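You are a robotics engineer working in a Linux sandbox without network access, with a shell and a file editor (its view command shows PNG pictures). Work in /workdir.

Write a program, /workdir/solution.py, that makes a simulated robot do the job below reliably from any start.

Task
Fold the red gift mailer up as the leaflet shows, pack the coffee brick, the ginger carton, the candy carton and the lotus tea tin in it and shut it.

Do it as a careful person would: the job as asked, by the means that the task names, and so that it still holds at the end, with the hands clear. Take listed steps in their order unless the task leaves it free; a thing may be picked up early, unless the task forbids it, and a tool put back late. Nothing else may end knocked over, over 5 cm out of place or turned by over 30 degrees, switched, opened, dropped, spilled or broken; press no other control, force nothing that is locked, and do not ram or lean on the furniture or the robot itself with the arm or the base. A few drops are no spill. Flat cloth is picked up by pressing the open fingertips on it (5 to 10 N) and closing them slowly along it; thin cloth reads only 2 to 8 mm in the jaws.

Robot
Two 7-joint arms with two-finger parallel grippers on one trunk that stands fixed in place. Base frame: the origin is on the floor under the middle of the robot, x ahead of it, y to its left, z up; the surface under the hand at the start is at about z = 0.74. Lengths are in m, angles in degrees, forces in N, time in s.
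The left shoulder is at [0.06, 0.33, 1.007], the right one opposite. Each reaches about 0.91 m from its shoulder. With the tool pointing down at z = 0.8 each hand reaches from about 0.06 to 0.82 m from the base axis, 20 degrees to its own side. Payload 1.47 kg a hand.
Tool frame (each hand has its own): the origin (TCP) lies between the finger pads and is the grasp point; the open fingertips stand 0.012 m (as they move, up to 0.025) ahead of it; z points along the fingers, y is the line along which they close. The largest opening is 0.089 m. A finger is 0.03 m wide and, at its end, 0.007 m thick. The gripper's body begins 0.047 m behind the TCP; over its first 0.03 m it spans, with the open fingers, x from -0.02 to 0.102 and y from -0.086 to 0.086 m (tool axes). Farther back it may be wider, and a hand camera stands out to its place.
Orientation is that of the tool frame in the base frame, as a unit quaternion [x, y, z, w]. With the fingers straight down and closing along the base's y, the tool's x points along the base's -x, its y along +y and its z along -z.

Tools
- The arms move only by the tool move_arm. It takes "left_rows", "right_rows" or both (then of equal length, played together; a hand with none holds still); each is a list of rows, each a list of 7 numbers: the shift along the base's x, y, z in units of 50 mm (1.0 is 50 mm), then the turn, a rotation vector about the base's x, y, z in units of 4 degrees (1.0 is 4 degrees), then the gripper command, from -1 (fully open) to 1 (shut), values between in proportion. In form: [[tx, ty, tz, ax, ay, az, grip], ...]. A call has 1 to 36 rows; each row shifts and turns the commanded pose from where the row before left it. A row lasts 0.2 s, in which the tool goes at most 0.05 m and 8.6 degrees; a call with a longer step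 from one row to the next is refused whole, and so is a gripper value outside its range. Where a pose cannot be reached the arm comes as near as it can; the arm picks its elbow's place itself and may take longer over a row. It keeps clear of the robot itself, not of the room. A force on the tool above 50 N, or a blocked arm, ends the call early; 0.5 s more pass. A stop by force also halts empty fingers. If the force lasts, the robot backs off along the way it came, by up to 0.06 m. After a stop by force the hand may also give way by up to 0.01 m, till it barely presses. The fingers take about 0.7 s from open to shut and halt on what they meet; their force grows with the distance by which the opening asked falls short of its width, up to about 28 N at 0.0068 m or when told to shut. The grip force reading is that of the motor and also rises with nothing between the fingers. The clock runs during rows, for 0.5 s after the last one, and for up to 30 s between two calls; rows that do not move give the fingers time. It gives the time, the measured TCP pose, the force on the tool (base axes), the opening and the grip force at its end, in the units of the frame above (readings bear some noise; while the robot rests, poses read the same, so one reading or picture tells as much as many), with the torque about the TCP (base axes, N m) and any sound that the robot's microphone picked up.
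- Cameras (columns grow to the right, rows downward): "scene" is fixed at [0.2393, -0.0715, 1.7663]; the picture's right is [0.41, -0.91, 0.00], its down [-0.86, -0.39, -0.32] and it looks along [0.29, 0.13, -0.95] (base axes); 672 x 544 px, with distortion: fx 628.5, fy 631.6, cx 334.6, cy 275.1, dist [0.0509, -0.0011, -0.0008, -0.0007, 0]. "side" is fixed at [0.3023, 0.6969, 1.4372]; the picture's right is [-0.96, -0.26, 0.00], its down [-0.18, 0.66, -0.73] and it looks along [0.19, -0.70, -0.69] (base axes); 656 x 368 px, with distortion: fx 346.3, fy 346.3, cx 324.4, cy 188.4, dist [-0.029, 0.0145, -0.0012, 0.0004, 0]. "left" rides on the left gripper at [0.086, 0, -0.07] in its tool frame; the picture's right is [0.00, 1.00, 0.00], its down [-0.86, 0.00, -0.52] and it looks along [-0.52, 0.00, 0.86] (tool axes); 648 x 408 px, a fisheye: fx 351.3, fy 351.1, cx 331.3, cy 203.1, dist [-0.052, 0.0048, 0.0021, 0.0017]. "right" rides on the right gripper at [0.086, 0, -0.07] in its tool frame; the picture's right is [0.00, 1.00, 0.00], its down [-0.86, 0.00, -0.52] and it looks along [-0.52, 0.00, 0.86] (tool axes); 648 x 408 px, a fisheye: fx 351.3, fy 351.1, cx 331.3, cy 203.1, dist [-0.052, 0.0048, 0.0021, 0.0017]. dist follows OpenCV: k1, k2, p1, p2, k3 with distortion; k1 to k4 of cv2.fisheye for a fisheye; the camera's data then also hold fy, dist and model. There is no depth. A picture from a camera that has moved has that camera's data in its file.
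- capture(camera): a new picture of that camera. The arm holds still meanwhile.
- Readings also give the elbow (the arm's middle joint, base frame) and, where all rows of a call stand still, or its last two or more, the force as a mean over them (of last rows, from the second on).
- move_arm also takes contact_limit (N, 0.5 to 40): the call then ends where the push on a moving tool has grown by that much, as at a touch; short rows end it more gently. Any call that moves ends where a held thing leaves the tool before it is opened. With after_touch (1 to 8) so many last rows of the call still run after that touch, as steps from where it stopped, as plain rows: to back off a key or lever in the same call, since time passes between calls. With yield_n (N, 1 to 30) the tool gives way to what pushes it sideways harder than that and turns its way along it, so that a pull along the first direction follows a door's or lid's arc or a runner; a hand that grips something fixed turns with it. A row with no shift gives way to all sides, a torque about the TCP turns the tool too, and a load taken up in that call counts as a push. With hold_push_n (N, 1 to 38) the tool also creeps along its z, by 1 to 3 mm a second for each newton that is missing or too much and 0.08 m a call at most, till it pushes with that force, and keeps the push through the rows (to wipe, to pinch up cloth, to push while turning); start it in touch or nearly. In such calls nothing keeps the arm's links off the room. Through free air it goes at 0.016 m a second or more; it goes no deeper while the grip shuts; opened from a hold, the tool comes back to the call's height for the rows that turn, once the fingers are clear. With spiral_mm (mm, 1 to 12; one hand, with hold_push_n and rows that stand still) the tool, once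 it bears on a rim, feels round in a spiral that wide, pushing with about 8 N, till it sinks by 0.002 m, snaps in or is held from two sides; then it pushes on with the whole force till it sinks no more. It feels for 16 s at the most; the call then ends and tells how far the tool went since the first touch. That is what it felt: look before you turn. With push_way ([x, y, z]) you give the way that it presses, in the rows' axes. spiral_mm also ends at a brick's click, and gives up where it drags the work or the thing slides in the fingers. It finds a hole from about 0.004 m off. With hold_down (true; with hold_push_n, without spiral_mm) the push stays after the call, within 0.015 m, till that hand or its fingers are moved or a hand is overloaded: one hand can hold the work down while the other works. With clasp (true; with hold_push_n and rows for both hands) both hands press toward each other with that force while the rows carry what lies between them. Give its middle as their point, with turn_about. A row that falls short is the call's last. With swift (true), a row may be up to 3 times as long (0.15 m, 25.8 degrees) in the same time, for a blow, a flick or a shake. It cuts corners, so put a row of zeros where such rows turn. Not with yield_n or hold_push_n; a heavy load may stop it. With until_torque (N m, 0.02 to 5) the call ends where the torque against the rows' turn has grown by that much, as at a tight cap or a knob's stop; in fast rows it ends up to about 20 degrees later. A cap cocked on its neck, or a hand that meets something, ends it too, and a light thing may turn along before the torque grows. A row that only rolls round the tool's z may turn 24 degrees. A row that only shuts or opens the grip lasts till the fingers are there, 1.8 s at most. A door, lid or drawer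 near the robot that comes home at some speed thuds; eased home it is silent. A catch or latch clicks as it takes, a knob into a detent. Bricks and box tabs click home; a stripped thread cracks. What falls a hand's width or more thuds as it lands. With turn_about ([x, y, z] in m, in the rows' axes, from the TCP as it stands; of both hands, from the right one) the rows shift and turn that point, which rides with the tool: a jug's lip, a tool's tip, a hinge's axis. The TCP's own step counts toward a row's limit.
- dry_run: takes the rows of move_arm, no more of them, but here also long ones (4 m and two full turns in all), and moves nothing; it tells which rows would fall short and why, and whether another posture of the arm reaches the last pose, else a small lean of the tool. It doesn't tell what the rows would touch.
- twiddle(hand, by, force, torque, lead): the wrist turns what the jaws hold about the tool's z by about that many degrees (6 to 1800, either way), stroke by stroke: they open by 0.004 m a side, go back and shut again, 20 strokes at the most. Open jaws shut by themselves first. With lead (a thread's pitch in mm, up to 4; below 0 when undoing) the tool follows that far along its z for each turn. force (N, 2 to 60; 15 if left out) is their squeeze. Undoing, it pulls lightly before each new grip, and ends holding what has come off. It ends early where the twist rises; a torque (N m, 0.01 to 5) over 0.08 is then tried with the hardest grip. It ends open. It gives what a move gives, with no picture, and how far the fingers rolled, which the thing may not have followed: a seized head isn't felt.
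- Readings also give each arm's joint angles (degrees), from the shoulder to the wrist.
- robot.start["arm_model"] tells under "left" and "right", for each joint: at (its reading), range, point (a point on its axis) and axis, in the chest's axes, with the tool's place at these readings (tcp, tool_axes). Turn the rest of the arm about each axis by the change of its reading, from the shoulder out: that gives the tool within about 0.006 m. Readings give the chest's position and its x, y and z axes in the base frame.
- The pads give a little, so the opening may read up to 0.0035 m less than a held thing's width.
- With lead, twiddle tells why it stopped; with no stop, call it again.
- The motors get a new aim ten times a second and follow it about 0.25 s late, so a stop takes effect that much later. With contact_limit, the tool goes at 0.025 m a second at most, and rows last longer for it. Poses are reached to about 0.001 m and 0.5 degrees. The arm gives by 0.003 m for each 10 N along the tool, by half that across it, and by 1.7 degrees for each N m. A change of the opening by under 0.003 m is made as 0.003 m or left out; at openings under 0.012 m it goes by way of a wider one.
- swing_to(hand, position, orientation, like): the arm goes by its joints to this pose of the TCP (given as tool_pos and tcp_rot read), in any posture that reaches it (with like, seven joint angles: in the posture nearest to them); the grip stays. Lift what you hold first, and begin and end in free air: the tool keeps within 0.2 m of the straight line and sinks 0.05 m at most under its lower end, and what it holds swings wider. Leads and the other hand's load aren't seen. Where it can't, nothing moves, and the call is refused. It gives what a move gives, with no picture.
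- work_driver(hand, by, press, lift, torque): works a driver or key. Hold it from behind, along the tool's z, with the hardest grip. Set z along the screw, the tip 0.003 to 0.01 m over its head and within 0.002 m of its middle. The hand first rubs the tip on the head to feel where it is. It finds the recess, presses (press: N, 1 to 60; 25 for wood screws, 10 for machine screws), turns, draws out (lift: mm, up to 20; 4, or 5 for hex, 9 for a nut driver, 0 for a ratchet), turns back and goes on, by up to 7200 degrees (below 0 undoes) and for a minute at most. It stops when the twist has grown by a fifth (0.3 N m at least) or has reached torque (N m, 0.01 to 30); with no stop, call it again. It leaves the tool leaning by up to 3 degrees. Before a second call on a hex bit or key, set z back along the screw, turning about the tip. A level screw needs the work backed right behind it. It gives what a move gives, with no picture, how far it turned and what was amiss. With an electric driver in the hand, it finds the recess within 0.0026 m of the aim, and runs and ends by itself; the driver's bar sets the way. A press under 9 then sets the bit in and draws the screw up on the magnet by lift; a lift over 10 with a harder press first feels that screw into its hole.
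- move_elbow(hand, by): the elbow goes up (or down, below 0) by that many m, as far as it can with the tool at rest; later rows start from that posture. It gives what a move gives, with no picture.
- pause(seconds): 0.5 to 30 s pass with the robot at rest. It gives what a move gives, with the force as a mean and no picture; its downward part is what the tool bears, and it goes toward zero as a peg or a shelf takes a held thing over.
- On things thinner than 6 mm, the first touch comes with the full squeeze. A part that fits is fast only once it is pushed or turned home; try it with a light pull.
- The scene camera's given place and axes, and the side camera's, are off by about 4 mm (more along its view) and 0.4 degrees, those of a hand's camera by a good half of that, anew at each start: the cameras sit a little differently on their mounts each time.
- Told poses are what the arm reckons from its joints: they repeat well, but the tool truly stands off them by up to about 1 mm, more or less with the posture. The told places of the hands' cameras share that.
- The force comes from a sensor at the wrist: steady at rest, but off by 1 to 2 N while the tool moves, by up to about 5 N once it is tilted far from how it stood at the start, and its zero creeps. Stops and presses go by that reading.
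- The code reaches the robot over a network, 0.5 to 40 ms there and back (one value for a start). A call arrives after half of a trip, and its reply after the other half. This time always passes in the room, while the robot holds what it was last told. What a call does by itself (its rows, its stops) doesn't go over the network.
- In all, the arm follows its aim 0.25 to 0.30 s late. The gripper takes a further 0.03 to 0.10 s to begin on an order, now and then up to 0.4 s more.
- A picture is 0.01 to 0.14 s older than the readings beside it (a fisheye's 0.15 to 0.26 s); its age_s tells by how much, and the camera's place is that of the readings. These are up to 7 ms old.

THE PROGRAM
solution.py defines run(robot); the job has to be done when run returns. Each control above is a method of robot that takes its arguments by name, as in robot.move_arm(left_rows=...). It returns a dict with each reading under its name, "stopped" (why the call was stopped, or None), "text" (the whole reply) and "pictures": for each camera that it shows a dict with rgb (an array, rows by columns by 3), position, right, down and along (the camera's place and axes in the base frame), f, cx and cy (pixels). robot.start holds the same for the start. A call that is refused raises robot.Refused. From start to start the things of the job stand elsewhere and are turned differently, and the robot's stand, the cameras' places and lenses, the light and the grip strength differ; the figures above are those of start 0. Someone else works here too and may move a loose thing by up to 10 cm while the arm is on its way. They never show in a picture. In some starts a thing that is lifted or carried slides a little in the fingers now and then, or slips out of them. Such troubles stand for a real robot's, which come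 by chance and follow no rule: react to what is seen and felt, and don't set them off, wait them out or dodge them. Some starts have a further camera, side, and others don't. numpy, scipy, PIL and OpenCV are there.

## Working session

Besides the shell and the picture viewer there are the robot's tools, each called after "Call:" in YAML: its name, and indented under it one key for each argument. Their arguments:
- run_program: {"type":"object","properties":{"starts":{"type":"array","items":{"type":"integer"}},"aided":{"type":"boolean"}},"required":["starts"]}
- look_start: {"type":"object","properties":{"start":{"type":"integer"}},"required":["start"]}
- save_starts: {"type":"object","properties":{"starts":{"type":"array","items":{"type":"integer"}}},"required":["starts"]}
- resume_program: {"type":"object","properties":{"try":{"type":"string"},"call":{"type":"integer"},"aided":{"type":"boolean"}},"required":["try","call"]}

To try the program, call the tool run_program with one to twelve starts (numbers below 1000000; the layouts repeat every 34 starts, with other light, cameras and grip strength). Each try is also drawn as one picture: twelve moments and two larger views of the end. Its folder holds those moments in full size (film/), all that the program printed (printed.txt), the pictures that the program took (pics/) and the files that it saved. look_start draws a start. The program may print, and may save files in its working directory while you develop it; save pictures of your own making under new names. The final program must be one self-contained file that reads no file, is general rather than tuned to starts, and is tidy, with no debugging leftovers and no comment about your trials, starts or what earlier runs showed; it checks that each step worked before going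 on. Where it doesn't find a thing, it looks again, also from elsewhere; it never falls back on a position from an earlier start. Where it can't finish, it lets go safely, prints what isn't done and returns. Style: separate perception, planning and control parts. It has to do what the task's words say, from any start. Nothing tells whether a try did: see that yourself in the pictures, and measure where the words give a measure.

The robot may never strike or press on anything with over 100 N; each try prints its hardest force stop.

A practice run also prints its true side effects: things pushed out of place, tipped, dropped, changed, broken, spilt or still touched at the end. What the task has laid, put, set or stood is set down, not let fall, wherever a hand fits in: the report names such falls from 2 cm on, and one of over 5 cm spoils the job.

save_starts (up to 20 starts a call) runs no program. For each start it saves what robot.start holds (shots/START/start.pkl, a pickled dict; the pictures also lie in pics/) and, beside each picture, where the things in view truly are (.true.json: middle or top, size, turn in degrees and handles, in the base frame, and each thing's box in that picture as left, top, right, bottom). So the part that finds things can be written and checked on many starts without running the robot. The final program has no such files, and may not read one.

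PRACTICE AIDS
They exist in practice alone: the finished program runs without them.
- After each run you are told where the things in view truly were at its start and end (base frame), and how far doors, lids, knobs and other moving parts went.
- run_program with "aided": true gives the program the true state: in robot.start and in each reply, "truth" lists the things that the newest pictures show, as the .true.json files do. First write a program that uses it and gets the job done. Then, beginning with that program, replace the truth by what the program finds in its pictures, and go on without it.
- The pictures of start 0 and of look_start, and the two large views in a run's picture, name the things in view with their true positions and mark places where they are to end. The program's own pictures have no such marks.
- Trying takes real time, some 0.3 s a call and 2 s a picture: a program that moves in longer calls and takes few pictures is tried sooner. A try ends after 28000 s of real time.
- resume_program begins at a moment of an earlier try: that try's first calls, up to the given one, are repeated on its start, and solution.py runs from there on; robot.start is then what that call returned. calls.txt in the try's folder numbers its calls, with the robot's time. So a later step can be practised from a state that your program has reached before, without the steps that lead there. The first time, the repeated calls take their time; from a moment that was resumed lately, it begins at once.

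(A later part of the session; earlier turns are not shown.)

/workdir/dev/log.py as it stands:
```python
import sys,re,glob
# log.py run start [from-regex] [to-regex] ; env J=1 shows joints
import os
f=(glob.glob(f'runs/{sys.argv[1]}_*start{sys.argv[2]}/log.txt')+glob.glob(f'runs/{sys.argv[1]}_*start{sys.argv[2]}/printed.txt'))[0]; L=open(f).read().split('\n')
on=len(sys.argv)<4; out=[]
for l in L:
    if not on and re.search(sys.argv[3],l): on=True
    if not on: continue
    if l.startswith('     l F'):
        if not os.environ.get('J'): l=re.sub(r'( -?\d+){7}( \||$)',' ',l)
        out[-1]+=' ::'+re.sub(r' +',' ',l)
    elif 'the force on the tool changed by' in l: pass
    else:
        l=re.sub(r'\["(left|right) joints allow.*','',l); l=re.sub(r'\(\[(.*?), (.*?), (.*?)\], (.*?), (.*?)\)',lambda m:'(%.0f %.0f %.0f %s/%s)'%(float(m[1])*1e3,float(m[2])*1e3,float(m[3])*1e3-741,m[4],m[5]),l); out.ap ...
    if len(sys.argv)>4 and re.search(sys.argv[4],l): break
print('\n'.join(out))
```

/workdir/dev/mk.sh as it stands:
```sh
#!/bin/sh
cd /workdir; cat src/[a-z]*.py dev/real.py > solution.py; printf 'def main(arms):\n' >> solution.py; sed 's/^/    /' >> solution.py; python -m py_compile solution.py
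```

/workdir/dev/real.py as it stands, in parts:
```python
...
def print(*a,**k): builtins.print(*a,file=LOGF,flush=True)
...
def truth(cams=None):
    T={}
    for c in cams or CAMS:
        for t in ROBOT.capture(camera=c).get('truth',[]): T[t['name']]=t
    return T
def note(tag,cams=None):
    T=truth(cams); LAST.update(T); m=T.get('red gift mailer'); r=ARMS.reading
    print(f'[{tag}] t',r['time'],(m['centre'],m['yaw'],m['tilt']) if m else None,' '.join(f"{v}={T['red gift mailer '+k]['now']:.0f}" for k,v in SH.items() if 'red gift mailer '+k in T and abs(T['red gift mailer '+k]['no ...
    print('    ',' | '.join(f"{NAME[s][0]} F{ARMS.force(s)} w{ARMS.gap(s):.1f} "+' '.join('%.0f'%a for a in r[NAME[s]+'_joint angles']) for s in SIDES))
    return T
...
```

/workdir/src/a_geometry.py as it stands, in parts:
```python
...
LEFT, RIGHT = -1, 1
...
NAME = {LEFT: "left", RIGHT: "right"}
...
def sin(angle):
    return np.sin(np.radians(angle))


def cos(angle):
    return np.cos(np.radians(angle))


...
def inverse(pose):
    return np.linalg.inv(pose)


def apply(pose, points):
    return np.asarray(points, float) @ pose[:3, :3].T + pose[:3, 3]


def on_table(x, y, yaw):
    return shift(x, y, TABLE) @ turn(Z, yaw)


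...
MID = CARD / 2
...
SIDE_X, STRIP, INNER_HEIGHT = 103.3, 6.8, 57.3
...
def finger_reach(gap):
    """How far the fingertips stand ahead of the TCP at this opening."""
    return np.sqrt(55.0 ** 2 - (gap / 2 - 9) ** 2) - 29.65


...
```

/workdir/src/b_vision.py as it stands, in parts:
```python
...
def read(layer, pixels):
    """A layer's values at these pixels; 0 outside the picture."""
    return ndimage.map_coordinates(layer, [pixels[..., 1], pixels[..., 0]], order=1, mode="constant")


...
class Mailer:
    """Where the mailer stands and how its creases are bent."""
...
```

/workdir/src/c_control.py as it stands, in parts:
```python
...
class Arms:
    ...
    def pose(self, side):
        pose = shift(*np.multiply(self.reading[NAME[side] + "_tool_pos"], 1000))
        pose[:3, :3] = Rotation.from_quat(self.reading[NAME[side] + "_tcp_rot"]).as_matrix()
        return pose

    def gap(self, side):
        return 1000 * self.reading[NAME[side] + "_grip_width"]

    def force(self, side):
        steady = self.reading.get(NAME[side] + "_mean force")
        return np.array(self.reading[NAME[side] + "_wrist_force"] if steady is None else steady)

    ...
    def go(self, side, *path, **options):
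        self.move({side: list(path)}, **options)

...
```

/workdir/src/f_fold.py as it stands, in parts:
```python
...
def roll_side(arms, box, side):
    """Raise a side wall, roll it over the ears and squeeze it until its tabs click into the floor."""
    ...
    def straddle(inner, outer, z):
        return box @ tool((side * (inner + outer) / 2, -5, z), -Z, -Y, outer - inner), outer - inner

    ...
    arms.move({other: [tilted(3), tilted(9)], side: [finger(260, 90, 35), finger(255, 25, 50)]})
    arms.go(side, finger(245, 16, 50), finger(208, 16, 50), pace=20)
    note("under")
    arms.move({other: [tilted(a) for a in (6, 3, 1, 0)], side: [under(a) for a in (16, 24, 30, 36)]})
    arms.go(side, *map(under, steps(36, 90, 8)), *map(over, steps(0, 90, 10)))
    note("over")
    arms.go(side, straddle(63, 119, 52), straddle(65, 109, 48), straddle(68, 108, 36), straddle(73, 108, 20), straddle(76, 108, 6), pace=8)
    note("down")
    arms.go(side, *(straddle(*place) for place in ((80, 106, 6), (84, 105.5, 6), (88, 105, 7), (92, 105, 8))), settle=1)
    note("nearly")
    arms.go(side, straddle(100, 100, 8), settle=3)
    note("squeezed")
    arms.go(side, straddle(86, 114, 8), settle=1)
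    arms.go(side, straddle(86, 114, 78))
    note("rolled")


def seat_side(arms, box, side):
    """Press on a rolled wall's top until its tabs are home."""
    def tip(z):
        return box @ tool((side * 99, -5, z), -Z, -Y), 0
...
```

```bash
cd /workdir; for s in 60 52; do echo == $s; python dev/log.py 061 $s 'put lotus' | cut -c1-190; done; grep -h KEYS runs/061_start52/log.txt
```

```text
== 60
[put lotus tea tin] t 504.7 (487 6 0 -90.0/0) F=89 B=89 L=-9 Ro=90 Rt=92 Ri=87 Lt=93 :: l F[ 0.3 0.1 -0.2] w76.3 r F[-0.1 0. -0.9] w56.3 
 inbox cof [-35. -25. 16.] 0/0 | gin [38. 29. 15.] 0/0 | can [ 47. -18. 14.] -1/0 | lot [-47. 29. 16.] 79/0
KEPT packed 508.0
 see mailer [487.5 5.3 -90. ] err [ 0.5 -0.7 -0. ] L=-9(?) T=0(-0) lw=1(0) rw=2(1) n 441 0.92
[tuck pinched] t 531.7 (488 6 1 -90.0/0) L=-10 Rt=92 Lo=90 Lt=93 Li=86 lf=90 lb=90 :: l F[ 0.1 -0.2 0. ] w2.9 r F[-0. 0.2 -0.8] w2.9 
[tuck over] t 539.6 (489 6 0 -91.0/0) L=-9 T=111 Rt=92 Lo=90 Lt=93 Li=86 rb=90 lb=90 :: l F[-0.3 -1.3 0.6] w3.3 r F[0.7 1.1 1.4] w3.3 
[tuck left] t 554.3 (489 6 0 -90.0/0) F=89 B=90 L=-10 T=64 Lo=90 Lt=93 Li=86 lf=90 lb=90 :: l F[0.1 0.3 0.1] w2.9 r F[ 0. 0. -0.6] w29.9 
[wings pinched] t 559.9 (489 6 0 -90.0/0) L=-10 Ro=90 Rt=92 Ri=87 Lo=90 Lt=93 rb=90 lb=90 :: l F[ 0.6 -0. -0. ] w2.9 r F[ 0.1 0.3 -0.3] w2.9 
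[wings in] t 562.8 (488 6 0 -90.0/0) L=-10 T=64 Rt=92 Ri=87 Lt=93 Li=86 rb=90 lb=90 rw=91 lw=92 :: l F[ 0. -0.2 -0.5] w3.3 r F[-0.9 -0.5 -1.2] w3.3 
[slid] t 564.2 (534 1 1 -90.0/0) L=-9 T=64 Rt=92 Ri=87 Lt=93 Li=86 rb=90 lb=90 rw=91 lw=92 :: l F[-0.6 1.5 0.4] w2.9 r F[-1.2 -1.4 -0.6] w3.3 
[lid tipped] t 566.6 (538 0 0 -90.0/0) Ro=90 Rt=92 Ri=87 Lo=90 Lt=93 Li=86 rf=90 lf=90 rw=92 lw=92 :: l F[-0.6 1.2 1.3] w2.9 r F[-1. -2.3 0.2] w2.9 
[presser on] t 574.7 (537 0 0 -91.0/0) B=91 L=42 T=64 Lo=90 Lt=93 Li=86 lf=90 lb=90 rw=87 lw=92 :: l F[-2.8 -0.3 -0.2] w2.9 r F[4.7 0.9 5. ] w50.4 
[turned] t 582.0 (536 0 0 -90.0/0) F=90 B=91 L=44 T=59 Rt=92 Ri=87 Lt=93 Li=86 rw=87 lw=87 :: l F[ 0.3 -0.2 -0.1] w0.0 r F[0.8 0.1 2.5] w49.9 
[lid half] t 585.1 (535 0 0 -90.0/0) F=90 B=91 L=54 T=59 Rt=92 Ri=87 Lt=93 Li=86 rw=88 lw=88 :: l F[ 0. -0.2 0. ] w0.0 r F[ 0.4 -0.1 2.7] w49.9 
[tuck pushed] t 587.7 (537 0 0 -90.0/0) F=90 B=91 L=54 T=118 Rt=92 Lt=93 rf=90 lf=90 rw=88 lw=88 :: l F[-4.4 0.8 2.4] w0.0 r F[1.8 0.2 0.8] w49.9 
[tuck in] t 589.3 (537 0 0 -90.0/0) F=90 B=91 L=70 T=106 Rt=92 Lt=93 rf=90 lf=90 rw=88 lw=88 :: l F[-5.4 0.1 -2.9] w0.0 r F[ 3.8 -0.4 8.3] w50.8 
[guide off] t 591.4 (536 0 0 -90.0/0) F=90 B=91 L=73 T=102 Rt=92 Ri=87 Lt=93 Li=86 rw=88 lw=88 :: l F[ 0.3 -0.2 0.1] w0.0 r F[ 0.1 -0.8 3.4] w49.9 
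feel True [-0.6 1.1 98.5]
[pressed] t 593.1 (536 0 0 -90.0/0) F=90 B=91 L=78 T=99 Rt=92 Ri=87 Lt=93 Li=86 rw=89 lw=89 :: l F[ 0.1 -0.3 -0.1] w0.0 r F[-0.5 -0.6 3.3] w49.5 
 miss right 594.1 [ 2.5 -0.8 -1.7] F 0.4 
feel True [ 0.6 -20.9 103. ]
[pressed front] t 600.1 (536 0 0 -90.0/0) F=90 B=91 L=78 T=99 Rt=92 Ri=87 Lt=93 Li=86 rw=89 lw=89 :: l F[ 0.2 -0.4 -0.1] w0.0 r F[ 0. -0.6 1.8] w49.5 
[shut] t 600.9 (536 0 0 -90.0/0) F=90 B=91 L=78 T=99 Rt=92 Ri=87 Lt=93 Li=86 rw=89 lw=89 :: l F[ 0.1 -0.3 -0.1] w0.0 r F[ 0.1 -0.1 -0.2] w49.5 
 see mailer [537.3 0.5 -89.9] err [1.3 0.5 0.1] L=81(78) n 505 0.95
 likeliest lid (90, 87, 84, 80, 70, 50) [ 0. 29.4 72.6 79.1 -50.3 -529. ]
 likeliest tuck (90, 60, 30) [ 0. -109.9 -255.2]
[end] t 606.9 None F=90 L=78 T=99 Ro=90 Rt=92 Lo=90 Lt=93 Li=86 rw=89 lw=89 :: l F[ 0.3 -0.4 0. ] w0.0 r F[-0.2 0. -0.5] w49.5 

== 52
[put lotus tea tin] t 492.9 (491 3 0 -91.0/0) F=89 B=89 L=-11 Ro=90 Rt=92 Ri=87 Lt=93 :: l F[-0.3 -0.4 -0.2] w76.5 r F[ 0.2 -0.2 0. ] w55.8 
 inbox cof [-34.6 -25.6 16. ] 0/0 | gin [38.5 30.7 15. ] 0/0 | can [ 45.3 -16.2 14. ] 0/0 | lot [-48.5 29.2 16. ] -24/0
KEPT packed 496.4
 see mailer [492.3 3.3 -90.6] err [1.3 0.3 0.4] L=-11(?) T=1(-0) lw=1(0) rw=2(1) n 375 0.85
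[tuck pinched] t 519.2 (493 3 0 -90.0/0) B=90 L=-12 Lo=90 Lt=93 Li=86 lf=90 lb=90 :: l F[-0.4 -1.4 0.4] w2.7 r F[-0.1 0. 0.5] w2.7 
[tuck over] t 527.1 (494 3 0 -91.0/0) L=-12 T=111 Rt=92 Lo=90 Lt=93 Li=86 rb=90 lb=90 :: l F[-0.7 -2.3 0.8] w2.7 r F[-0.1 1.2 0.8] w3.1 
[tuck left] t 541.6 (495 3 1 -90.0/0) F=89 B=90 L=-12 T=64 Lo=90 Lt=93 Li=86 lf=90 lb=90 :: l F[-0.9 -0.9 -0.2] w2.7 r F[ 0.2 -0.6 0.1] w29.9 
[wings pinched] t 547.1 (494 3 1 -90.0/0) L=-12 Ro=90 Rt=92 Ri=87 Lo=90 Lt=93 rb=90 lb=90 :: l F[-0.7 -1.2 -0.2] w2.7 r F[ 0.3 -0.3 0. ] w2.7 
[wings in] t 550.2 (493 3 1 -91.0/0) L=-13 T=64 Ro=90 Rt=92 Ri=87 Lt=93 rb=90 lb=90 rw=92 lw=92 :: l F[0.5 2.5 1.5] w2.7 r F[-0.2 -2.2 -1.8] w3.1 
[slid] t 551.6 (534 -1 1 -90.0/0) L=-12 T=64 Ro=90 Rt=92 Ri=87 Lt=93 rb=90 lb=90 rw=92 lw=92 :: l F[-0.6 2.9 3.4] w3.1 r F[ 0.3 -3. -1.9] w2.7 
[lid tipped] t 554.2 (537 0 0 -90.0/0) Ro=90 Rt=92 Ri=87 Lo=90 Lt=93 Li=86 rf=90 lf=90 rw=92 lw=92 :: l F[3.2 2. 4.1] w2.7 r F[ 0.7 -3.1 -0.5] w2.7 
[presser on] t 562.5 (536 -1 0 -91.0/0) B=91 L=42 T=64 Lo=90 Lt=93 Li=86 lf=90 lb=90 rw=87 lw=92 :: l F[ 1.6 -0.9 1.3] w2.7 r F[ 3. -0.4 3.5] w50.0 
[turned] t 569.7 (535 -1 0 -91.0/0) F=90 B=91 L=43 T=62 Rt=92 Ri=87 Lt=93 Li=86 rw=87 lw=87 :: l F[0.7 0.5 0. ] w0.0 r F[ 1.8 -0.7 2.9] w50.0 
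[lid half] t 572.7 (535 -1 0 -91.0/0) F=90 B=91 L=53 T=62 Rt=92 Ri=87 Lt=93 Li=86 rw=88 lw=88 :: l F[1.7 0.4 0.3] w0.0 r F[1.6 0.9 2.5] w50.0 
[tuck pushed] t 575.4 (537 -1 0 -90.0/0) F=90 B=91 L=53 T=115 Rt=92 Lt=93 rf=90 lf=90 rw=88 lw=88 :: l F[-2.9 0. 0.4] w0.0 r F[ 2.6 -0.4 2.3] w50.0 
[tuck in] t 577.0 (537 -1 0 -90.0/0) F=90 B=91 L=70 T=104 Rt=92 Lt=93 Li=86 rf=90 rw=88 lw=88 :: l F[-3.7 0.5 -1.8] w0.0 r F[3.6 0. 7. ] w50.3 
[guide off] t 579.2 (536 -1 0 -90.0/0) F=90 B=91 L=72 T=102 Rt=92 Ri=87 Lt=93 Li=86 rw=88 lw=88 :: l F[0.8 0.5 0. ] w0.0 r F[ 0.9 -0.5 3.4] w50.0 
feel False [-1.5 -0.5 86.9]
[pressed] t 580.9 (536 -1 0 -90.0/0) F=89 B=91 L=87 T=93 Rt=92 Ri=87 Lt=93 Li=86 rw=89 lw=89 :: l F[ 0.7 0.5 -0.1] w0.0 r F[1. 0. 3.8] w50.0 
feel False [ -0.5 -25.9 82.3]
[pressed front] t 588.8 (536 -1 0 -90.0/0) F=89 B=91 L=90 T=89 Rt=92 Lt=93 Li=86 lf=90 rw=89 lw=89 :: l F[ 0.6 0.3 -0.2] w0.0 r F[ 1.3 -0.1 3.7] w50.0 
[shut] t 589.9 (536 -1 0 -90.0/0) F=89 B=91 L=90 T=89 Rt=92 Ri=87 Lt=93 Li=86 rw=89 lw=89 :: l F[ 0.5 0.2 -0.1] w0.0 r F[ 0.3 -0.2 -0.4] w50.0 
 see mailer [537.3 0.5 -90.3] err [ 1.3 1.5 -0.3] L=89(90) n 555 0.91
 likeliest lid (90, 87, 84, 80, 70, 50) [ 0. -25.3 -72.2 -139.4 -307.8 -959.7]
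 likeliest tuck (90, 60, 30) [ 0. -200.4 -458.3]
[end] t 595.9 None F=89 B=91 L=90 T=89 Ro=90 Rt=92 Ri=87 Lo=90 Lt=93 Li=86 rw=89 lw=89 :: l F[-0.6 -1.2 0.1] w0.0 r F[-0.1 0. 0.2] w50.0 

KEYS [('heard', 'click, click')]
```

```bash
cd /workdir; for s in 54 63; do echo == $s; python dev/log.py 061 $s 'ears done' '\[tray' | cut -c1-190; done
```

```text
== 54
[ears done] t 283.2 (486 2 0 -90.0/0) rf=89 lf=89 rb=85 lb=86 :: l F[ 0. -0.3 -0.3] w0.0 r F[-0.2 0.6 -0.9] w30.1 
 see mailer [486.9 2.5 -89.5] err [0.9 0.5 0.5] F=82(?) B=69(?) L=-10(?) lf=86(89) rf=86(89) lb=86(86) rb=86(85) n 545 0.94
 likeliest ('front ear', -1) (86, 20, 0) [ 0. -4.1 -59.6]
 likeliest ('front ear', 1) (86, 20, 0) [ 0. 0. -8.9]
 likeliest ('back ear', -1) (86, 20, 0) [ 0. -94.7 -167.6]
 likeliest ('back ear', 1) (86, 20, 0) [ 0. -138.1 -208. ]
[back taken] t 289.9 (489 3 0 -91.0/0) F=81 B=83 L=-11 rf=89 rb=89 :: l F[ 0. -0.3 -0.4] w0.0 r F[ 0.1 0.4 -0.1] w2.9 
 see mailer [489.6 3.9 -90.4] err [0.6 0.9 0.6] F=81(81) B=83(83) L=-11(-11) n 310 0.88
[ears pinched] t 297.6 (489 3 1 -91.0/0) rf=89 lf=90 rb=89 lb=90 :: l F[-0. -0.1 -0.1] w3.2 r F[ 0.1 0. -0.4] w2.9 
[pushed] t 305.4 (490 3 0 -90.0/0) F=81 B=83 L=-11 rf=89 lf=91 lb=91 :: l F[-2.2 1.3 8.8] w3.2 r F[-0.2 0.7 -0.7] w30.1 
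 see mailer [490.8 3. -90.3] err [ 0.8 0. -0.3] F=81(81) B=84(83) L=-12(-11) n 310 0.89
[pushed] t 307.0 (490 2 1 -90.0/0) F=85 B=87 L=-11 rf=89 lf=91 lb=91 :: l F[-2.4 1.1 10.6] w3.2 r F[-0.1 0.7 -0.8] w30.1 
 see mailer [491.2 2.6 -90.3] err [ 1.2 0.6 -0.3] F=85(85) B=88(87) L=-12(-11) n 295 0.88
[relaxed] t 308.3 (490 2 1 -90.0/0) F=85 B=87 L=-11 rf=89 lf=90 lb=90 :: l F[-0.1 0.2 -0.1] w3.2 r F[-0.1 0.7 -0.9] w30.1 
[under] t 312.7 (491 3 16 -90.0/9) B=87 Lo=8 lf=90 lb=90 :: l F[ 0.1 -0.3 0.3] w2.9 r F[-0.3 1. -0.9] w0.0 
[over] t 317.9 (491 2 0 -90.0/0) Ro=90 Rt=79 Ri=12 rf=90 lf=90 rb=90 lb=91 :: l F[0. 0.4 0.2] w3.2 r F[0.6 0. 1.5] w56.3 
[down] t 320.3 (491 2 0 -90.0/0) Ro=89 Rt=96 Ri=62 rf=90 lf=90 rb=89 lb=90 :: l F[-0.1 0. 0. ] w2.9 r F[-0.1 0.2 3. ] w31.7 
[nearly] t 321.9 (491 1 1 -90.0/0) Ro=89 Rt=72 Ri=101 rf=90 lf=90 rb=90 lb=90 :: l F[-0.4 -0.4 0.3] w3.2 r F[ 0.3 -0.2 0. ] w16.0 
[squeezed] t 323.2 (491 3 1 -90.0/0) Ro=90 Rt=70 Ri=110 rf=90 lf=91 rb=90 lb=91 :: l F[0.5 1.9 1.1] w3.2 r F[-0.1 -1.1 -0.5] w9.1 
[rolled] t 325.2 (491 2 1 -90.0/0) Ro=90 Rt=75 Ri=104 rf=90 lf=90 rb=90 lb=90 :: l F[0.3 0. 0. ] w3.2 r F[ 0.3 0. -0.5] w28.5 
KEYS [('heard', 'click, click')]
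 >> 328.0 heard: click, click
[seated 47 clicks 2] t 331.9 (491 2 0 -90.0/0) Ro=90 Rt=94 Ri=86 rf=90 lf=90 rb=90 lb=90 :: l F[ 1.6 0.3 -0.1] w2.9 r F[-5.9 -5.5 26.3] w0.0 
[under] t 341.7 (491 1 16 -90.0/9) F=88 Ro=90 Rt=94 Ri=87 rf=90 rb=90 :: l F[ 0. -0.4 -0.3] w0.0 r F[ 0. 0.1 -0.5] w9.6 
[over] t 346.9 (490 3 1 -90.0/0) Ro=90 Rt=94 Ri=87 Lo=90 Lt=79 Li=12 rf=90 lf=90 rb=90 lb=90 :: l F[ 0.4 -0.3 1.6] w56.3 r F[-0.4 0.6 -0.6] w9.6 
[down] t 349.4 (491 4 1 -90.0/0) Ro=90 Rt=94 Ri=87 Lo=89 Lt=98 Li=60 rf=90 lf=90 rb=90 lb=90 :: l F[-0.3 -1.5 0. ] w31.7 r F[ 0.3 1.5 -0.6] w9.6 
[nearly] t 351.0 (491 4 3 -90.0/1) Ro=90 Rt=94 Ri=87 Lo=89 Lt=71 Li=102 rf=90 lf=90 rb=90 lb=90 :: l F[ 0. -0.4 -1.2] w15.7 r F[ 0.1 0.4 -0.1] w9.6 
[squeezed] t 352.4 (491 3 3 -90.0/1) Ro=90 Rt=94 Ri=87 Lo=90 Lt=71 Li=109 rf=90 lf=90 rb=90 lb=90 :: l F[-0. 1. -2.] w9.1 r F[ 0.1 -1.1 0.9] w9.6 
[rolled] t 354.4 (491 3 1 -90.0/0) Ro=90 Rt=94 Ri=87 Lo=90 Lt=69 Li=109 rf=90 lf=90 rb=90 lb=90 :: l F[ 0.3 0. -0.3] w28.5 r F[ 0.1 0.2 -0.4] w9.6 
[seated 53 clicks 2] t 359.1 (491 3 0 -90.0/0) Ro=90 Rt=94 Ri=87 Lo=90 Lt=69 Li=109 rf=90 lf=90 rb=90 lb=90 :: l F[-5.3 6. 21.7] w0.0 r F[ 1.2 -0.7 -0.5] w9.6 
 see mailer [491.9 3.2 -90.1] err [ 0.9 0.2 -0.1] L=-13(-11) n 561 0.92
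 likeliest ('outer', -1) (90, 70, 45, 10) [ 0. -150.6 -406.1 -694.1]
 likeliest ('outer', 1) (90, 70, 45, 10) [ 0. -132.9 -427.2 -717.9]
[tray] t 365.6 (491 3 0 -90.0/0) L=-11 Ro=90 Rt=92 Ri=87 Lo=90 Lt=70 Li=109
== 63
[ears done] t 301.3 (485 2 0 -89.0/0) rf=88 lf=90 rb=87 lb=87 :: l F[-0.1 0.2 0.3] w0.0 r F[-0.4 0.5 0. ] w30.1 
 see mailer [486.6 2.5 -88.8] err [1.6 0.5 0.2] F=81(?) B=70(?) L=-10(?) lf=86(90) rf=86(88) lb=86(87) rb=86(87) n 597 0.99
 likeliest ('front ear', -1) (86, 20, 0) [ 0. -5.6 -65.6]
 likeliest ('front ear', 1) (86, 20, 0) [ 0. -0.3 -2.7]
 likeliest ('back ear', -1) (86, 20, 0) [ 0. -110.1 -188.4]
 likeliest ('back ear', 1) (86, 20, 0) [ 0. -143.8 -216.8]
[back taken] t 307.9 (488 3 0 -90.0/0) F=81 B=82 L=-9 rf=88 rb=89 :: l F[-0.3 0.3 0.6] w0.0 r F[-0.1 -0.2 0.5] w2.8 
 see mailer [489.3 3.1 -89.6] err [1.3 0.1 0.4] F=81(81) B=82(82) L=-11(-9) n 349 0.93
[ears pinched] t 315.4 (488 3 1 -90.0/0) rf=88 lf=90 rb=89 lb=90 :: l F[-0.1 0.2 0.4] w3.2 r F[-0.3 -0. 0.5] w2.8 
[pushed] t 323.1 (488 3 0 -90.0/0) F=81 B=82 L=-9 rf=88 lf=91 lb=91 :: l F[-2.5 1.2 10.8] w3.2 r F[-0.4 0.7 0. ] w30.1 
 see mailer [489.8 0.7 -89.4] err [ 1.8 -2.3 0.6] F=82(81) B=81(82) L=-9(-9) n 292 0.74
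[pushed] t 324.7 (488 2 0 -90.0/0) F=88 B=88 L=-9 rf=88 lf=91 lb=91 :: l F[-1.9 1.2 8.9] w3.2 r F[-0.4 0.7 0.1] w30.1 
 see mailer [490.4 4.2 -89.6] err [2.4 2.2 0.4] F=88(88) B=88(88) L=-9(-9) n 273 0.89
[relaxed] t 326.0 (489 2 1 -90.0/0) F=88 B=88 L=-9 rf=88 lf=90 lb=90 :: l F[-0.4 0.1 0.3] w3.2 r F[-0.4 0.8 0.1] w30.1 
[under] t 330.5 (488 4 16 -90.0/8) B=88 Lo=8 lf=90 lb=90 :: l F[-0.8 -0.5 0.8] w2.8 r F[-0.2 0.8 0. ] w0.0 
[over] t 335.7 (489 2 0 -89.0/0) Ro=89 Rt=79 Ri=12 rf=90 lf=90 rb=90 lb=90 :: l F[-0.6 -0.1 0.2] w3.2 r F[0. 0.6 1.8] w56.3 
[down] t 338.1 (489 1 1 -89.0/0) Ro=90 Rt=98 Ri=58 rf=90 lf=90 rb=90 lb=90 :: l F[-0.6 -0.9 0.4] w3.2 r F[-0.4 1.7 1.2] w32.5 
[nearly] t 339.7 (489 2 1 -89.0/0) Ro=89 Rt=73 Ri=100 rf=90 lf=90 rb=90 lb=90 :: l F[-0.4 0.7 0.5] w3.2 r F[-0.3 -0.4 -0.3] w16.4 
[squeezed] t 341.1 (489 4 1 -89.0/0) Ro=90 Rt=71 Ri=109 rf=90 lf=91 rb=90 lb=91 :: l F[-0. 2.2 0.6] w3.2 r F[-0.6 -1.7 -0.7] w9.1 
[rolled] t 343.3 (488 2 1 -90.0/0) Ro=90 Rt=77 Ri=102 rf=90 lf=90 rb=90 lb=90 :: l F[-0.2 0. 0.4] w2.8 r F[-0.5 0.4 -0.1] w27.6 
KEYS [('heard', 'click, click')]
 >> 346.1 heard: click, click
[seated 47 clicks 2] t 350.0 (489 2 0 -90.0/0) Ro=90 Rt=94 Ri=86 rf=90 lf=90 rb=90 lb=90 :: l F[1.2 0.5 0.4] w2.8 r F[-7.4 -7.8 26.1] w0.0 
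[under] t 359.6 (488 3 16 -90.0/8) F=88 Ro=90 Rt=94 Ri=87 rf=90 rb=90 :: l F[-0.2 -0.1 0.7] w0.0 r F[-0.3 0.6 0.1] w9.5 
[over] t 364.8 (488 5 1 -90.0/0) Ro=90 Rt=94 Ri=87 Lo=89 Lt=82 Li=12 rf=90 lf=90 rb=90 lb=90 :: l F[-0.1 -0.2 2.4] w56.0 r F[-0.6 1. -0.2] w9.5 
[down] t 367.2 (488 5 1 -89.0/0) Ro=90 Rt=94 Ri=87 Lo=89 Lt=98 Li=61 rf=90 lf=90 rb=90 lb=90 :: l F[ 0.2 -1.7 0.8] w31.8 r F[-0.7 1.6 0. ] w9.5 
[nearly] t 368.8 (488 5 3 -90.0/1) Ro=90 Rt=94 Ri=87 Lo=89 Lt=72 Li=101 rf=90 lf=90 rb=90 lb=90 :: l F[-0.6 -0.8 -0.1] w16.1 r F[-0.4 1.2 0. ] w9.5 
[squeezed] t 370.2 (488 4 2 -90.0/1) Ro=90 Rt=94 Ri=87 Lo=90 Lt=70 Li=110 rf=90 lf=90 rb=90 lb=90 :: l F[-0.1 1.1 -0.7] w9.1 r F[-0.3 -0.9 0.6] w9.5 
[rolled] t 372.2 (488 5 1 -90.0/0) Ro=90 Rt=94 Ri=87 Lo=50 Lt=52 Li=58 rf=90 lf=89 rb=90 :: l F[0. 0.1 0.4] w28.0 r F[-0.4 0.3 -0.1] w9.5 
[seated 50 clicks 2] t 378.0 (488 5 1 -90.0/0) Ro=90 Rt=94 Ri=87 Lo=50 Lt=53 Li=67 rf=90 lf=95 rb=90 lb=94 :: l F[-5.7 3.6 23.4] w0.0 r F[ 0.4 -0.4 0.1] w9.5 
 see mailer [489.9 5.2 -89.6] err [1.9 0.2 0.4] L=-10(?) n 383 0.94
 likeliest ('outer', -1) (90, 70, 45, 10) [ 0. 171.3 387.4 22.6]
 likeliest ('outer', 1) (90, 70, 45, 10) [ 0. -170. -486.6 -783.8]
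[tray] t 384.7 (488 5 0 -90.0/0) Ro=90 Rt=92 Ri=87 Lo=50 Lt=52 Li=58 lf=90 lb=88
```

```bash
cd /workdir; grep -h 'force on the tool changed' runs/061_start60/log.txt | tail -3 | cut -c1-260; python - <<'EOF'
import glob,re
for f in sorted(glob.glob('runs/061_*/log.txt')+glob.glob('runs/05[46]_*/printed.txt')):
    L=open(f).read().split('\n'); out=[]; k=0
    for i,l in enumerate(L):
        m=re.match(r'\[(nearly|squeezed|rolled|seated)( \d+)?',l)
        if m:
            c='R' if k<4 else 'L'; k+=1; z=re.search(r', (0\.7\d+)\]',l)
            out.append(m[1][0]+(m[2] or '')+':'+'/'.join(re.findall(c+r'[oti]=(-?\d+)',l))+('^' if z and float(z[1])>0.7425 else '')+(' |' if k==4 else ''))
        if 'heard' in l and 'KEYS' not in l: out.append('C'*l.count('click'))
    print(f[5:16].strip('/'),' '.join(out))
EOF
```

```text
   >> 498.0 stopped in row 10 (right hand): the force on the tool changed by as much as was asked; the commanded pose now lies on the row's line, as far along as the tool got
   >> 593.1 stopped in row 5 (right hand): the force on the tool changed by as much as was asked; the commanded pose now lies on the row's line, as far along as the tool got
   >> 595.5 stopped in row 5 (right hand): the force on the tool changed by as much as was asked; the commanded pose now lies on the row's line, as far along as the tool got
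054_start12 
054_start17 n:89/73/99 s:90/70/110 r:90/75/104 CC s 47:90/94/86 | n:89/72/102 s:90/71/109 r:90/76/103 CC s 50:90/92/88
054_start21 n:89/72/102 s:90/70/110 r:90/76/103 CC s 50:90/93/88 | n:89/72/101 s:90/72/108 r:90/77/102 CC s 47:90/94/86
054_start3 
054_start30 n:89/72/101 s:90/70/110 r:90/77/103 CC s 47:90/94/86 | n:89/72/102 s:90/71/109 r:90/77/103 CC s 47:90/94/86
054_start7 
056_start12 n:89/75/96 s:90/71/109 r:90/76/103 CC s 47:90/94/86 | n:89/74/97 s:90/70/110 r:90/76/103 CC s 47:90/94/86
056_start17 n:89/73/100 s:90/70/110 r:90/76/103 CC s 47:90/94/86 | n:89/72/101 s:90/71/109 r:90/76/103 CC s 50:90/92/88
056_start3 n:90/71/104 s:90/71/109 r:90/77/102 CC s 47:90/94/86 | n:90/71/104 s:90/71/109 r:90/76/103 CC s 47:90/94/86
056_start30 n:90/76/103 s:90/78/102 r:90/79/100 CC s 47:90/94/86 | n:90/71/104^ s:90/71/109 r:90/77/102 CC s 50:90/93/87
056_start48 n:89/72/101 s:90/70/110 r:90/76/103 CC s 47:90/94/86 | n:89/73/99 s:90/70/110 r:90/76/103 CC s 47:90/94/86
056_start7 n:89/72/102 s:90/70/110 r:90/76/103 CC s 47:90/93/87 | n:89/72/101 s:90/71/109 r:90/76/103 CC s 47:90/94/86
061_start46 n:90/71/103 s:90/70/110 r:90/76/103 CC s 47:90/94/86 | n:90/71/104 s:90/71/109 r:90/76/103 CC s 47:90/94/86
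061_start49 n:89/74/97 s:90/71/109 r:90/76/103 CC s 47:90/94/86 | n:89/74/99 s:90/71/109 r:90/76/103 CC s 47:90/94/86
061_start50 n:89/72/102 s:90/70/110 r:90/76/103 CC s 47:90/94/86 | n:90/71/103 s:90/70/110 r:90/76/103 CC s 47:90/94/86
061_start52 n:89/73/99 s:90/70/110 r:90/76/103 CC s 47:90/94/86 | n:89/72/100 s:90/70/110 r:90/76/103 CC s 47:90/94/86
061_start54 n:89/72/101 s:90/70/110 r:90/75/104 CC s 47:90/94/86 | n:89/71/102^ s:90/71/109^ r:90/69/109 s 53:90/69/109
061_start57 n:89/73/100 s:90/70/110 r:90/76/103 CC s 47:90/94/86 | n:89/72/100^ s:90/71/109 r:90/76/103 CC s 47:90/94/86
061_start58 n:89/74/97 s:90/70/110 r:90/76/103 CC s 47:90/94/86 | n:90/70/106^ s:90/70/110^ r:90/76/103 CC s 47:90/94/86
061_start60 n:89/72/101 s:90/70/110 r:90/76/103 CC s 47:90/94/86 | n:89/72/102^ s:90/73/107^ r:90/77/102 CC s 47:90/94/86
061_start61 n:90/70/105 s:90/70/110 r:90/76/103 CC s 47:90/94/86 | n:90/71/103 s:90/71/110 r:90/76/103 CC s 47:90/92/88
061_start62 n:89/74/99 s:90/72/108 r:90/76/103 CC s 47:90/94/86 | n:89/71/103 s:90/71/109 r:90/76/103 CC s 47:90/94/86
061_start63 n:89/73/100 s:90/71/109 r:90/77/102 CC s 47:90/94/86 | n:89/72/101^ s:90/70/110^ r:50/52/58 s 50:50/53/67
061_start66 n:89/72/101 s:90/70/110 r:90/76/103 CC s 47:90/94/86 | n:89/72/101 s:90/71/109 r:90/76/103 CC s 47:90/94/86
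```

```bash
cd /workdir; python dev/log.py 061 62 'put candy' | cut -c1-170 | head -50;  python dev/log.py 061 63 '\[tray' 'KEPT packed' | cut -c1-150 | sed 's/ Ro=.*::/ ::/'
```

```text
[put candy carton] t 451.6 (489 5 0 -91.0/0) F=89 B=89 L=-8 Ro=90 Rt=93 Ri=87 Lt=93 :: l F[-0.1 -0.1 0.5] w84.2 r F[0.2 0.3 0. ] w46.0 
 inbox cof [-35.6 -24.6 16. ] 0/0 | can [ 45.3 -17.2 14. ] 0/0
 see ginger carton [700. 355.5 29.9] err [ 0. -0.5 -1.1] n 31 0.74 like 0.29
 see ginger carton [700.6 357.5 34.1] err [0.6 1.5 3.1] n 25 0.54 like 1.00
 see ginger carton [700.6 356.7 28.5] err [ 0.6 0.7 -2.5] n 26 0.65 like 0.28
 see ginger carton [700.5 356.8 28.9] err [ 0.5 0.8 -2.1] n 26 0.65 like 0.28
 see ginger carton [699.1 357. 31.7] err [-0.9 1. 0.7] n 27 0.59 like 1.00
 see ginger carton [700.1 356.5 29.9] err [ 0.1 0.5 -1.1] n 34 0.83 like 0.28
 see ginger carton [700.8 357.2 35. ] err [0.8 1.2 4. ] n 31 0.67 like 1.00
 see ginger carton [700.1 355.9 29.4] err [ 0.1 -0.1 -1.6] n 33 0.80 like 0.28
 see ginger carton [700.6 357. 34.4] err [0.6 1. 3.4] n 29 0.62 like 1.00
 see ginger carton [700.5 356.1 28.5] err [ 0.5 0.1 -2.5] n 28 0.70 like 0.31
 see ginger carton [700.5 356.1 28.6] err [ 0.5 0.1 -2.4] n 28 0.72 like 0.31
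 see ginger carton [701.3 357.6 34.3] err [1.3 1.6 3.3] n 28 0.61 like 1.00
 see ginger carton [699.8 356.4 29.3] err [-0.2 0.4 -1.7] n 28 0.70 like 0.27
 see ginger carton [699.8 356.4 29.3] err [-0.2 0.4 -1.7] n 28 0.70 like 0.27
 see ginger carton [701.3 357.3 34. ] err [1.3 1.3 3. ] n 31 0.67 like 1.00
 see ginger carton [701.1 356.8 29.2] err [ 1.1 0.8 -1.8] n 33 0.80 like 0.30
 see ginger carton [698.8 358.2 33.2] err [-1.2 2.2 2.2] n 30 0.64 like 1.00
 see ginger carton [700.3 356.6 28.8] err [ 0.3 0.6 -2.2] n 28 0.65 like 0.31
 see ginger carton [699.8 357.8 33.8] err [-0.2 1.8 2.8] n 37 0.79 like 1.00
TROUBLE the ginger carton could not be gripped
[trouble] t 522.9 (489 5 0 -91.0/0) F=89 L=-8 Ro=90 Rt=93 Ri=87 rf=90 rb=90 :: l F[ 0.2 -0.1 1.1] w88.5 r F[ 0.2 -0.2 -0.2] w46.0 

[tray] t 384.7 (488 5 0 -90.0/0) :: l F[-0.5 0.2 0.1] w0.0 r F[-0.4 0.5 -0.1] w29.7 
KEPT tray 384.7
 see coffee brick [423.9 443.4 15.9] err [-1.1 0.4 -0.1] n 39 0.97 like 0.40
 see coffee brick [423.9 443.4 15.9] err [-1.1 0.4 -0.1] n 39 0.97 like 0.40
 see coffee brick [424.9 445.5 15.6] err [-0.1 2.5 -0.4] n 41 0.63 like 0.85
 see coffee brick [423.7 443.4 15.6] err [-1.3 0.4 -0.4] n 37 0.90 like 0.42
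[gripped coffee brick] t 403.1 (488 5 0 -90.0/0) F=88 L=-9 :: l F[-0.4 -0.2 0.7] w78.0 r F[-0.3 0.6 -0. ] w29.7 
 >> 404.6 stopped in row 5 (left hand): the held thing left the tool; the commanded pose is now the measured one
 see coffee brick [422.7 445.3 11.4] err [-0.3 1.3 0.4] n 45 0.90 like 0.91
 see coffee brick [421.8 444.7 11.2] err [-1.2 0.7 0.2] n 43 0.93 like 0.45
[gripped coffee brick] t 422.5 (488 5 0 -90.0/0) F=88 L=-9 :: l F[-0.4 -0.1 0.2] w72.4 r F[-0.3 0.4 0. ] w29.7 
 see coffee brick [456.5 522.1 9.7] err [-1.5 -0.9 -1.3] n 29 0.72 like 0.79
 see coffee brick [456.3 523.5 11.4] err [-1.7 0.5 0.4] n 41 0.93 like 0.46
[gripped coffee brick] t 431.7 (488 5 0 -90.0/0) F=88 B=88 L=-9 :: l F[-0.5 -0. 0.8] w78.0 r F[-0.3 0.3 -0.1] w29.7 
[gate coffee brick] t 435.9 (488 5 0 -90.0/0) :: l F[-0.1 -0.2 -0.2] w78.0 r F[-0.4 0.2 0. ] w29.7 
 inhand coffee brick [ 1.1 -0.6 0.4] yaw 0 tilt 1
 see mailer [491. 5.6 -89.5] err [3. 0.6 0.5] L=-10(?) n 266 0.93
[over coffee brick] t 439.4 (488 5 0 -90.0/0) F=88 B=88 L=-9 Rt=92 Ri=87 Lo=52 Lt=42 Li=79 lf=108 lb=107 :: l F[-0.4 1.2 22. ] w78.0 r F[-0.3 0.2 0. ]
 inhand coffee brick [-0.5 -0.5 -0.5] yaw -0 tilt 1
set down at [ -9.3 -4.6 -41. ] [-0.9 -0.2 2.6]
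[put coffee brick] t 447.6 (488 4 0 -89.0/0) F=88 B=88 L=-9 Lo=50 Lt=48 Li=58 lf=90 lb=88 :: l F[-0.3 -0.1 0.1] w83.6 r F[-0.1 0.3 0. ] w29.7 
 inbox cof [-32.4 -22.4 16. ] -1/0
 see candy carton [ 571.7 -379.3 -89.7] err [ 1.7 -3.3 0.3] n 32 0.82 like 0.99
[gripped candy carton] t 462.0 (488 4 0 -89.0/0) :: l F[-0.6 0.1 0.4] w83.6 r F[-0.2 0.1 0.2] w39.5 
[gate candy carton] t 464.6 (488 4 0 -89.0/0) :: l F[-0.5 0.1 0.4] w83.6 r F[-0.1 0. -0.7] w39.5 
 inhand candy carton [-2.8 0.2 0.1] yaw 0 tilt 0
 see mailer [489.9 4.7 -89.5] err [ 1.9 0.7 -0.5] L=-10(?) n 275 0.96
[over candy carton] t 468.1 (488 4 0 -89.0/0) F=88 B=88 L=-9 :: l F[-0.5 -0.2 0.4] w83.6 r F[-0.2 0. -0.5] w39.5 
 inhand candy carton [-3. -0.1 -0.2] yaw 0 tilt 0
set down at [ 0.5 0.4 -26.1] [-0.3 0.2 -0.5]
[put candy carton] t 474.4 (489 5 0 -90.0/0) F=88 B=88 L=-9 :: l F[-0.7 -0.2 0.5] w83.6 r F[-0.3 0.6 0. ] w45.8 
 inbox cof [-32. -24. 16.] 0/0 | can [ 45. -16. 26.] 0/21
 see ginger carton [575.2 307.4 90.8] err [1.2 2.4 0.8] n 36 0.80 like 1.00
[gripped ginger carton] t 487.4 (489 5 0 -90.0/0) :: l F[-0.3 -0.2 2.1] w69.3 r F[-0.1 0.5 0.2] w45.8 
 >> 488.6 stopped in row 5 (left hand): the held thing left the tool; the commanded pose is now the measured one
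 see ginger carton [574.9 307.7 -89.2] err [0.9 1.7 0.8] n 32 0.73 like 0.03
 see ginger carton [574.7 306.4 -89.7] err [0.7 0.4 0.3] n 64 0.67 like 0.85
 see ginger carton [575.9 307.8 -89. ] err [1.9 1.8 1. ] n 26 0.58 like 1.00
[gripped ginger carton] t 506.9 (489 5 0 -90.0/0) :: l F[-0.5 -0.2 1. ] w69.3 r F[-0.1 0.3 0.1] w45.8 
[gate ginger carton] t 509.6 (489 5 0 -90.0/0) :: l F[-0.3 0.5 -0.3] w69.3 r F[-0.1 0.4 0.2] w45.8 
 inhand ginger carton [ 0.4 -1.1 0.9] yaw 0 tilt 0
 see mailer [490.9 5.8 -89.4] err [1.9 0.8 0.6] L=-10(?) n 250 0.90
[over ginger carton] t 513.6 (489 5 0 -90.0/0) F=88 B=88 L=-9 :: l F[-0.2 0. -0.1] w69.3 r F[-0.2 0.5 0.1] w45.8 
 inhand ginger carton [-0.4 -2.7 0. ] yaw -0 tilt 0
set down at [-0.5 -0.6 -0.8] [-0.3 0.2 1.1]
[put ginger carton] t 523.1 (489 4 0 -90.0/0) F=88 B=88 L=-9 Lo=50 Lt=52 Li=58 lf=90 lb=87 :: l F[-0.3 0. 0.7] w76.3 r F[-0.2 0.4 0.2] w45.8 
 inbox cof [-32. -24. 16.] 0/0 | gin [37. 30. 15.] 0/0 | can [ 45. -16. 26.] 0/21
 see lotus tea tin [ 665.1 -306.2 0. ] err [ 3.1 -2.2 0. ] n 29 0.83 like 0.56
[gripped lotus tea tin] t 536.4 (489 4 0 -90.0/0) :: l F[-0.4 -0.1 0.6] w76.3 r F[-0.2 0.2 0.5] w49.7 
[gate lotus tea tin] t 539.7 (489 4 0 -90.0/0) :: l F[-0.1 -0.2 0.6] w76.3 r F[-0.1 0.4 -0.2] w49.7 
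 inhand lotus tea tin [-1. 2.5 -0.2] yaw -67 tilt 0
 see mailer [490. 4.3 -89.6] err [1. 0.3 0.4] L=-10(?) n 277 0.97
[over lotus tea tin] t 543.7 (489 7 0 -89.0/0) F=88 B=88 L=-9 Lo=48 Lt=48 Li=74 lf=90 lb=87 :: l F[-0.1 0. 0.6] w76.3 r F[-1.7 -4.1 17.2] w49.7 
 inhand lotus tea tin [-0.4 2.1 -0.4] yaw -67 tilt 2
set down at [ -9.6 3.4 -40.6] [-0.2 -0.3 2. ]
 miss right 546.8 [ 1.8 5.3 11.1] F 15.7 
[put lotus tea tin] t 551.4 (489 6 0 -89.0/0) F=88 B=88 L=-9 :: l F[-0.5 -0.1 0.6] w76.3 r F[-0.2 0.4 0.1] w56.3 
 inbox cof [-32.4 -23.4 16. ] -1/0 | gin [37.5 30.3 15. ] -1/0 | can [ 44.7 -15.8 14. ] -1/0 | lot [-49.5 28.9 16. ] 78/0
KEPT packed 554.9
```

```bash
cd /workdir; grep -E ' 3(3[0-9]|4[0-2])\.' runs/061_start54/calls.txt | tr '\n' ';'; echo; grep -E ' 3(5[0-9]|60)\.' runs/061_start63/calls.txt | tr '\n' ';'; echo; grep -E ' 5(0[4-9]|1[0-5])\.' runs/061_start60/calls.txt | tr '\n' ';'
cat >> dev/real.py <<'EOF'
def wall(tag,side):
    T=truth(['side','scene',NAME[side]]); n='red gift mailer '+NAME[side]; m=T.get('red gift mailer')
    try: o,t,i=(T[n+k]['now'] for k in(' outer wall',' wall top',' inner wall'))
    except KeyError: print(tag,'?'); return
    x=SIDE_X+59.1*cos(o)+6.8*cos(o+t)+60*cos(o+t+i); z=MID+59.1*sin(o)+6.8*sin(o+t)+60*sin(o+t+i)
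    print('<%s> %.1f %.1f %.1f tab x %.1f z %.1f'%(tag,o,t,i,x,z),m and (m['centre'],m['tilt']),'F',ARMS.force(side),'w %.1f'%ARMS.gap(side),'tip',apply(inverse(eyes.mailer.box)@ARMS.pose(side),(0,0,finger_reach(ARMS.gap(side)))),'clicks',ARMS.clicks)
EOF
```

```text
255 330.9 s move_arm;256 331.9 s move_arm;257 331.9 s capture;258 332.7 s move_arm;259 333.7 s move_arm;260 334.6 s move_arm;261 336.0 s move_arm;262 337.4 s move_arm;263 338.4 s move_arm;264 340.5 s move_arm;265 341.7 s move_arm;266 341.7 s capture;
262 350.0 s move_arm;263 350.1 s capture;264 350.9 s move_arm;265 351.9 s move_arm;266 352.8 s move_arm;267 354.2 s move_arm;268 355.4 s move_arm;269 356.4 s move_arm;270 358.4 s move_arm;271 359.6 s move_arm;272 359.6 s capture;
420 504.7 s move_arm;421 504.7 s capture;422 504.7 s capture;423 504.8 s capture;424 504.8 s capture;425 508.0 s move_arm;426 510.8 s move_arm;427 511.6 s swing_to;428 512.6 s swing_to;429 512.6 s capture;430 512.6 s capture;431 512.7 s capture;432 515.1 s move_arm;
```

```bash
cd /workdir; python - <<'EOF'
s=open('src/f_fold.py').read()
a='''    arms.go(side, *(straddle(*place) for place in ((80, 106, 6), (84, 105.5, 6), (88, 105, 7), (92, 105, 8))), settle=1)
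    note("nearly")
    arms.go(side, straddle(100, 100, 8), settle=3)
    note("squeezed")
    arms.go(side, straddle(86, 114, 8), settle=1)
    arms.go(side, straddle(86, 114, 78))
    note("rolled")
'''
b='''    arms.go(side, *(straddle(*place) for place in ((80, 106, 6), (84, 105.5, 6), (88, 105, 7), (92, 105, 8))), settle=1)
    wall("nearly", side)
    arms.go(side, straddle(100, 100, 8), settle=3)
    wall("squeezed", side)
    for z in (6, 4, 2, 0, -2):
        arms.go(side, straddle(100, 100, z), settle=2)
        wall("push %d" % z, side)
    arms.go(side, straddle(86, 114, 5), settle=1)
    wall("opened", side)
    arms.go(side, straddle(86, 114, 78))
    wall("rolled", side)
'''
assert a in s
open('src/f_fold.py','w').write(s.replace(a,b))
EOF
sh dev/mk.sh <<'EOF'
box=on_table(491.2,2.6,-90.3); eyes.mailer=Mailer(box)
roll_side(arms,box,LEFT); seat_side(arms,box,LEFT); wall('seated',LEFT)
EOF
```

```text
(no output)
```

Call:
resume_program:
  try: "061_start54"
  call: 263
  aided: true

```text
start 54: the program ran to its end; ended at 368 s after 54 calls; force stops 0; side effects: tet box right side is still touched; tet box right inner is still touched; picture: runs/062_start54/film.png
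truly, at the start (base frame, m): red gift mailer middle [0.536, 0.018, 0.741], turned -114.0 degrees; coffee brick middle [0.492, 0.373, 0.753], turned -122.0 degrees; red gift mailer inside top [0.54, 0.016, 0.743], turned -114.0 degrees; ginger carton middle [0.718, 0.335, 0.752], turned 178.0 degrees; candy carton middle [0.541, -0.317, 0.751], turned -49.0 degrees; lotus tea tin middle [0.709, -0.232, 0.753], turned 146.0 degrees; red gift mailer right wall top middle [0.469, -0.134, 0.741], turned to 0.0 degrees (shut 90.0, open 0.0); red gift mailer right outer wall middle [0.482, -0.104, 0.741], turned to -0.0 degrees (shut 90.0, open 0.0); red gift mailer right inner wall middle [0.456, -0.163, 0.741], turned to 0.0 degrees (shut 90.0, open 0.0); red gift mailer left front ear middle [0.507, 0.17, 0.741], turned to -0.0 degrees (shut 90.0, open 0.0); red gift mailer right front ear middle [0.404, -0.062, 0.741], turned to -0.0 degrees (shut 90.0, open 0.0); red gift mailer front wall middle [0.454, 0.054, 0.741], turned to 0.0 degrees (shut 90.0, open 0.0); red gift mailer right back ear middle [0.566, -0.134, 0.741], turned to 0.0 degrees (shut 90.0, open 0.0); red gift mailer left outer wall middle [0.59, 0.139, 0.741], turned to -0.0 degrees (shut 90.0, open 0.0); red gift mailer left wall top middle [0.604, 0.169, 0.741], turned to 0.0 degrees (shut 90.0, open 0.0); red gift mailer left inner wall middle [0.617, 0.199, 0.741], turned to 0.0 degrees (shut 90.0, open 0.0)
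truly, at the end (base frame, m): red gift mailer middle [0.49, 0.003, 0.742], turned -90.0 degrees; coffee brick middle [0.49, 0.417, 0.753], turned -90.0 degrees; red gift mailer inside top [0.494, 0.003, 0.743], turned -90.0 degrees; ginger carton middle [0.718, 0.335, 0.752], turned 178.0 degrees; candy carton middle [0.575, -0.314, 0.751], turned -90.0 degrees; lotus tea tin middle [0.689, -0.305, 0.753], turned 27.0 degrees; red gift mailer right wall top middle [0.491, -0.097, 0.8], turned to 93.6 degrees (shut 90.0, open 0.0); red gift mailer right outer wall middle [0.49, -0.1, 0.771], turned to 89.6 degrees (shut 90.0, open 0.0); red gift mailer right inner wall middle [0.49, -0.094, 0.771], turned to 86.9 degrees (shut 90.0, open 0.0); red gift mailer right front ear middle [0.456, -0.097, 0.771], turned to 89.5 degrees (shut 90.0, open 0.0); red gift mailer left wall top middle [0.491, 0.103, 0.802], turned to 69.6 degrees (shut 90.0, open 0.0); red gift mailer right back ear middle [0.525, -0.097, 0.771], turned to 89.5 degrees (shut 90.0, open 0.0); red gift mailer left inner wall middle [0.491, 0.099, 0.774], turned to 108.8 degrees (shut 90.0, open 0.0); red gift mailer left outer wall middle [0.491, 0.107, 0.771], turned to 89.8 degrees (shut 90.0, open 0.0); red gift mailer left front ear middle [0.456, 0.103, 0.771], turned to 89.6 degrees (shut 90.0, open 0.0); red gift mailer left back ear middle [0.525, 0.103, 0.771], turned to 89.6 degrees (shut 90.0, open 0.0)
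truly, parts that move: red gift mailer right wall top turns from 90 (shut) to 0 (open) degrees: 0 at the start, 0 to 96.5 on the way, 93.6 at the end; red gift mailer right outer wall turns from 90 (shut) to 0 (open) degrees: -0 at the start, -0 to 90.5 on the way, 89.6 at the end; red gift mailer right inner wall turns from 90 (shut) to 0 (open) degrees: 0 at the start, 0 to 109.6 on the way, 86.9 at the end; red gift mailer left front ear turns from 90 (shut) to 0 (open) degrees: -0 at the start, -7 to 156.7 on the way, 89.6 at the end; red gift mailer right front ear turns from 90 (shut) to 0 (open) degrees: -0 at the start, -29.8 to 156.5 on the way, 89.5 at the end; red gift mailer front wall turns from 90 (shut) to 0 (open) degrees: 0 at the start, 0 to 139.6 on the way, 87.5 at the end; red gift mailer right back ear turns from 90 (shut) to 0 (open) degrees: 0 at the start, -6.4 to 149.8 on the way, 89.5 at the end; red gift mailer left outer wall turns from 90 (shut) to 0 (open) degrees: -0 at the start, -0.2 to 90.5 on the way, 89.8 at the end
```

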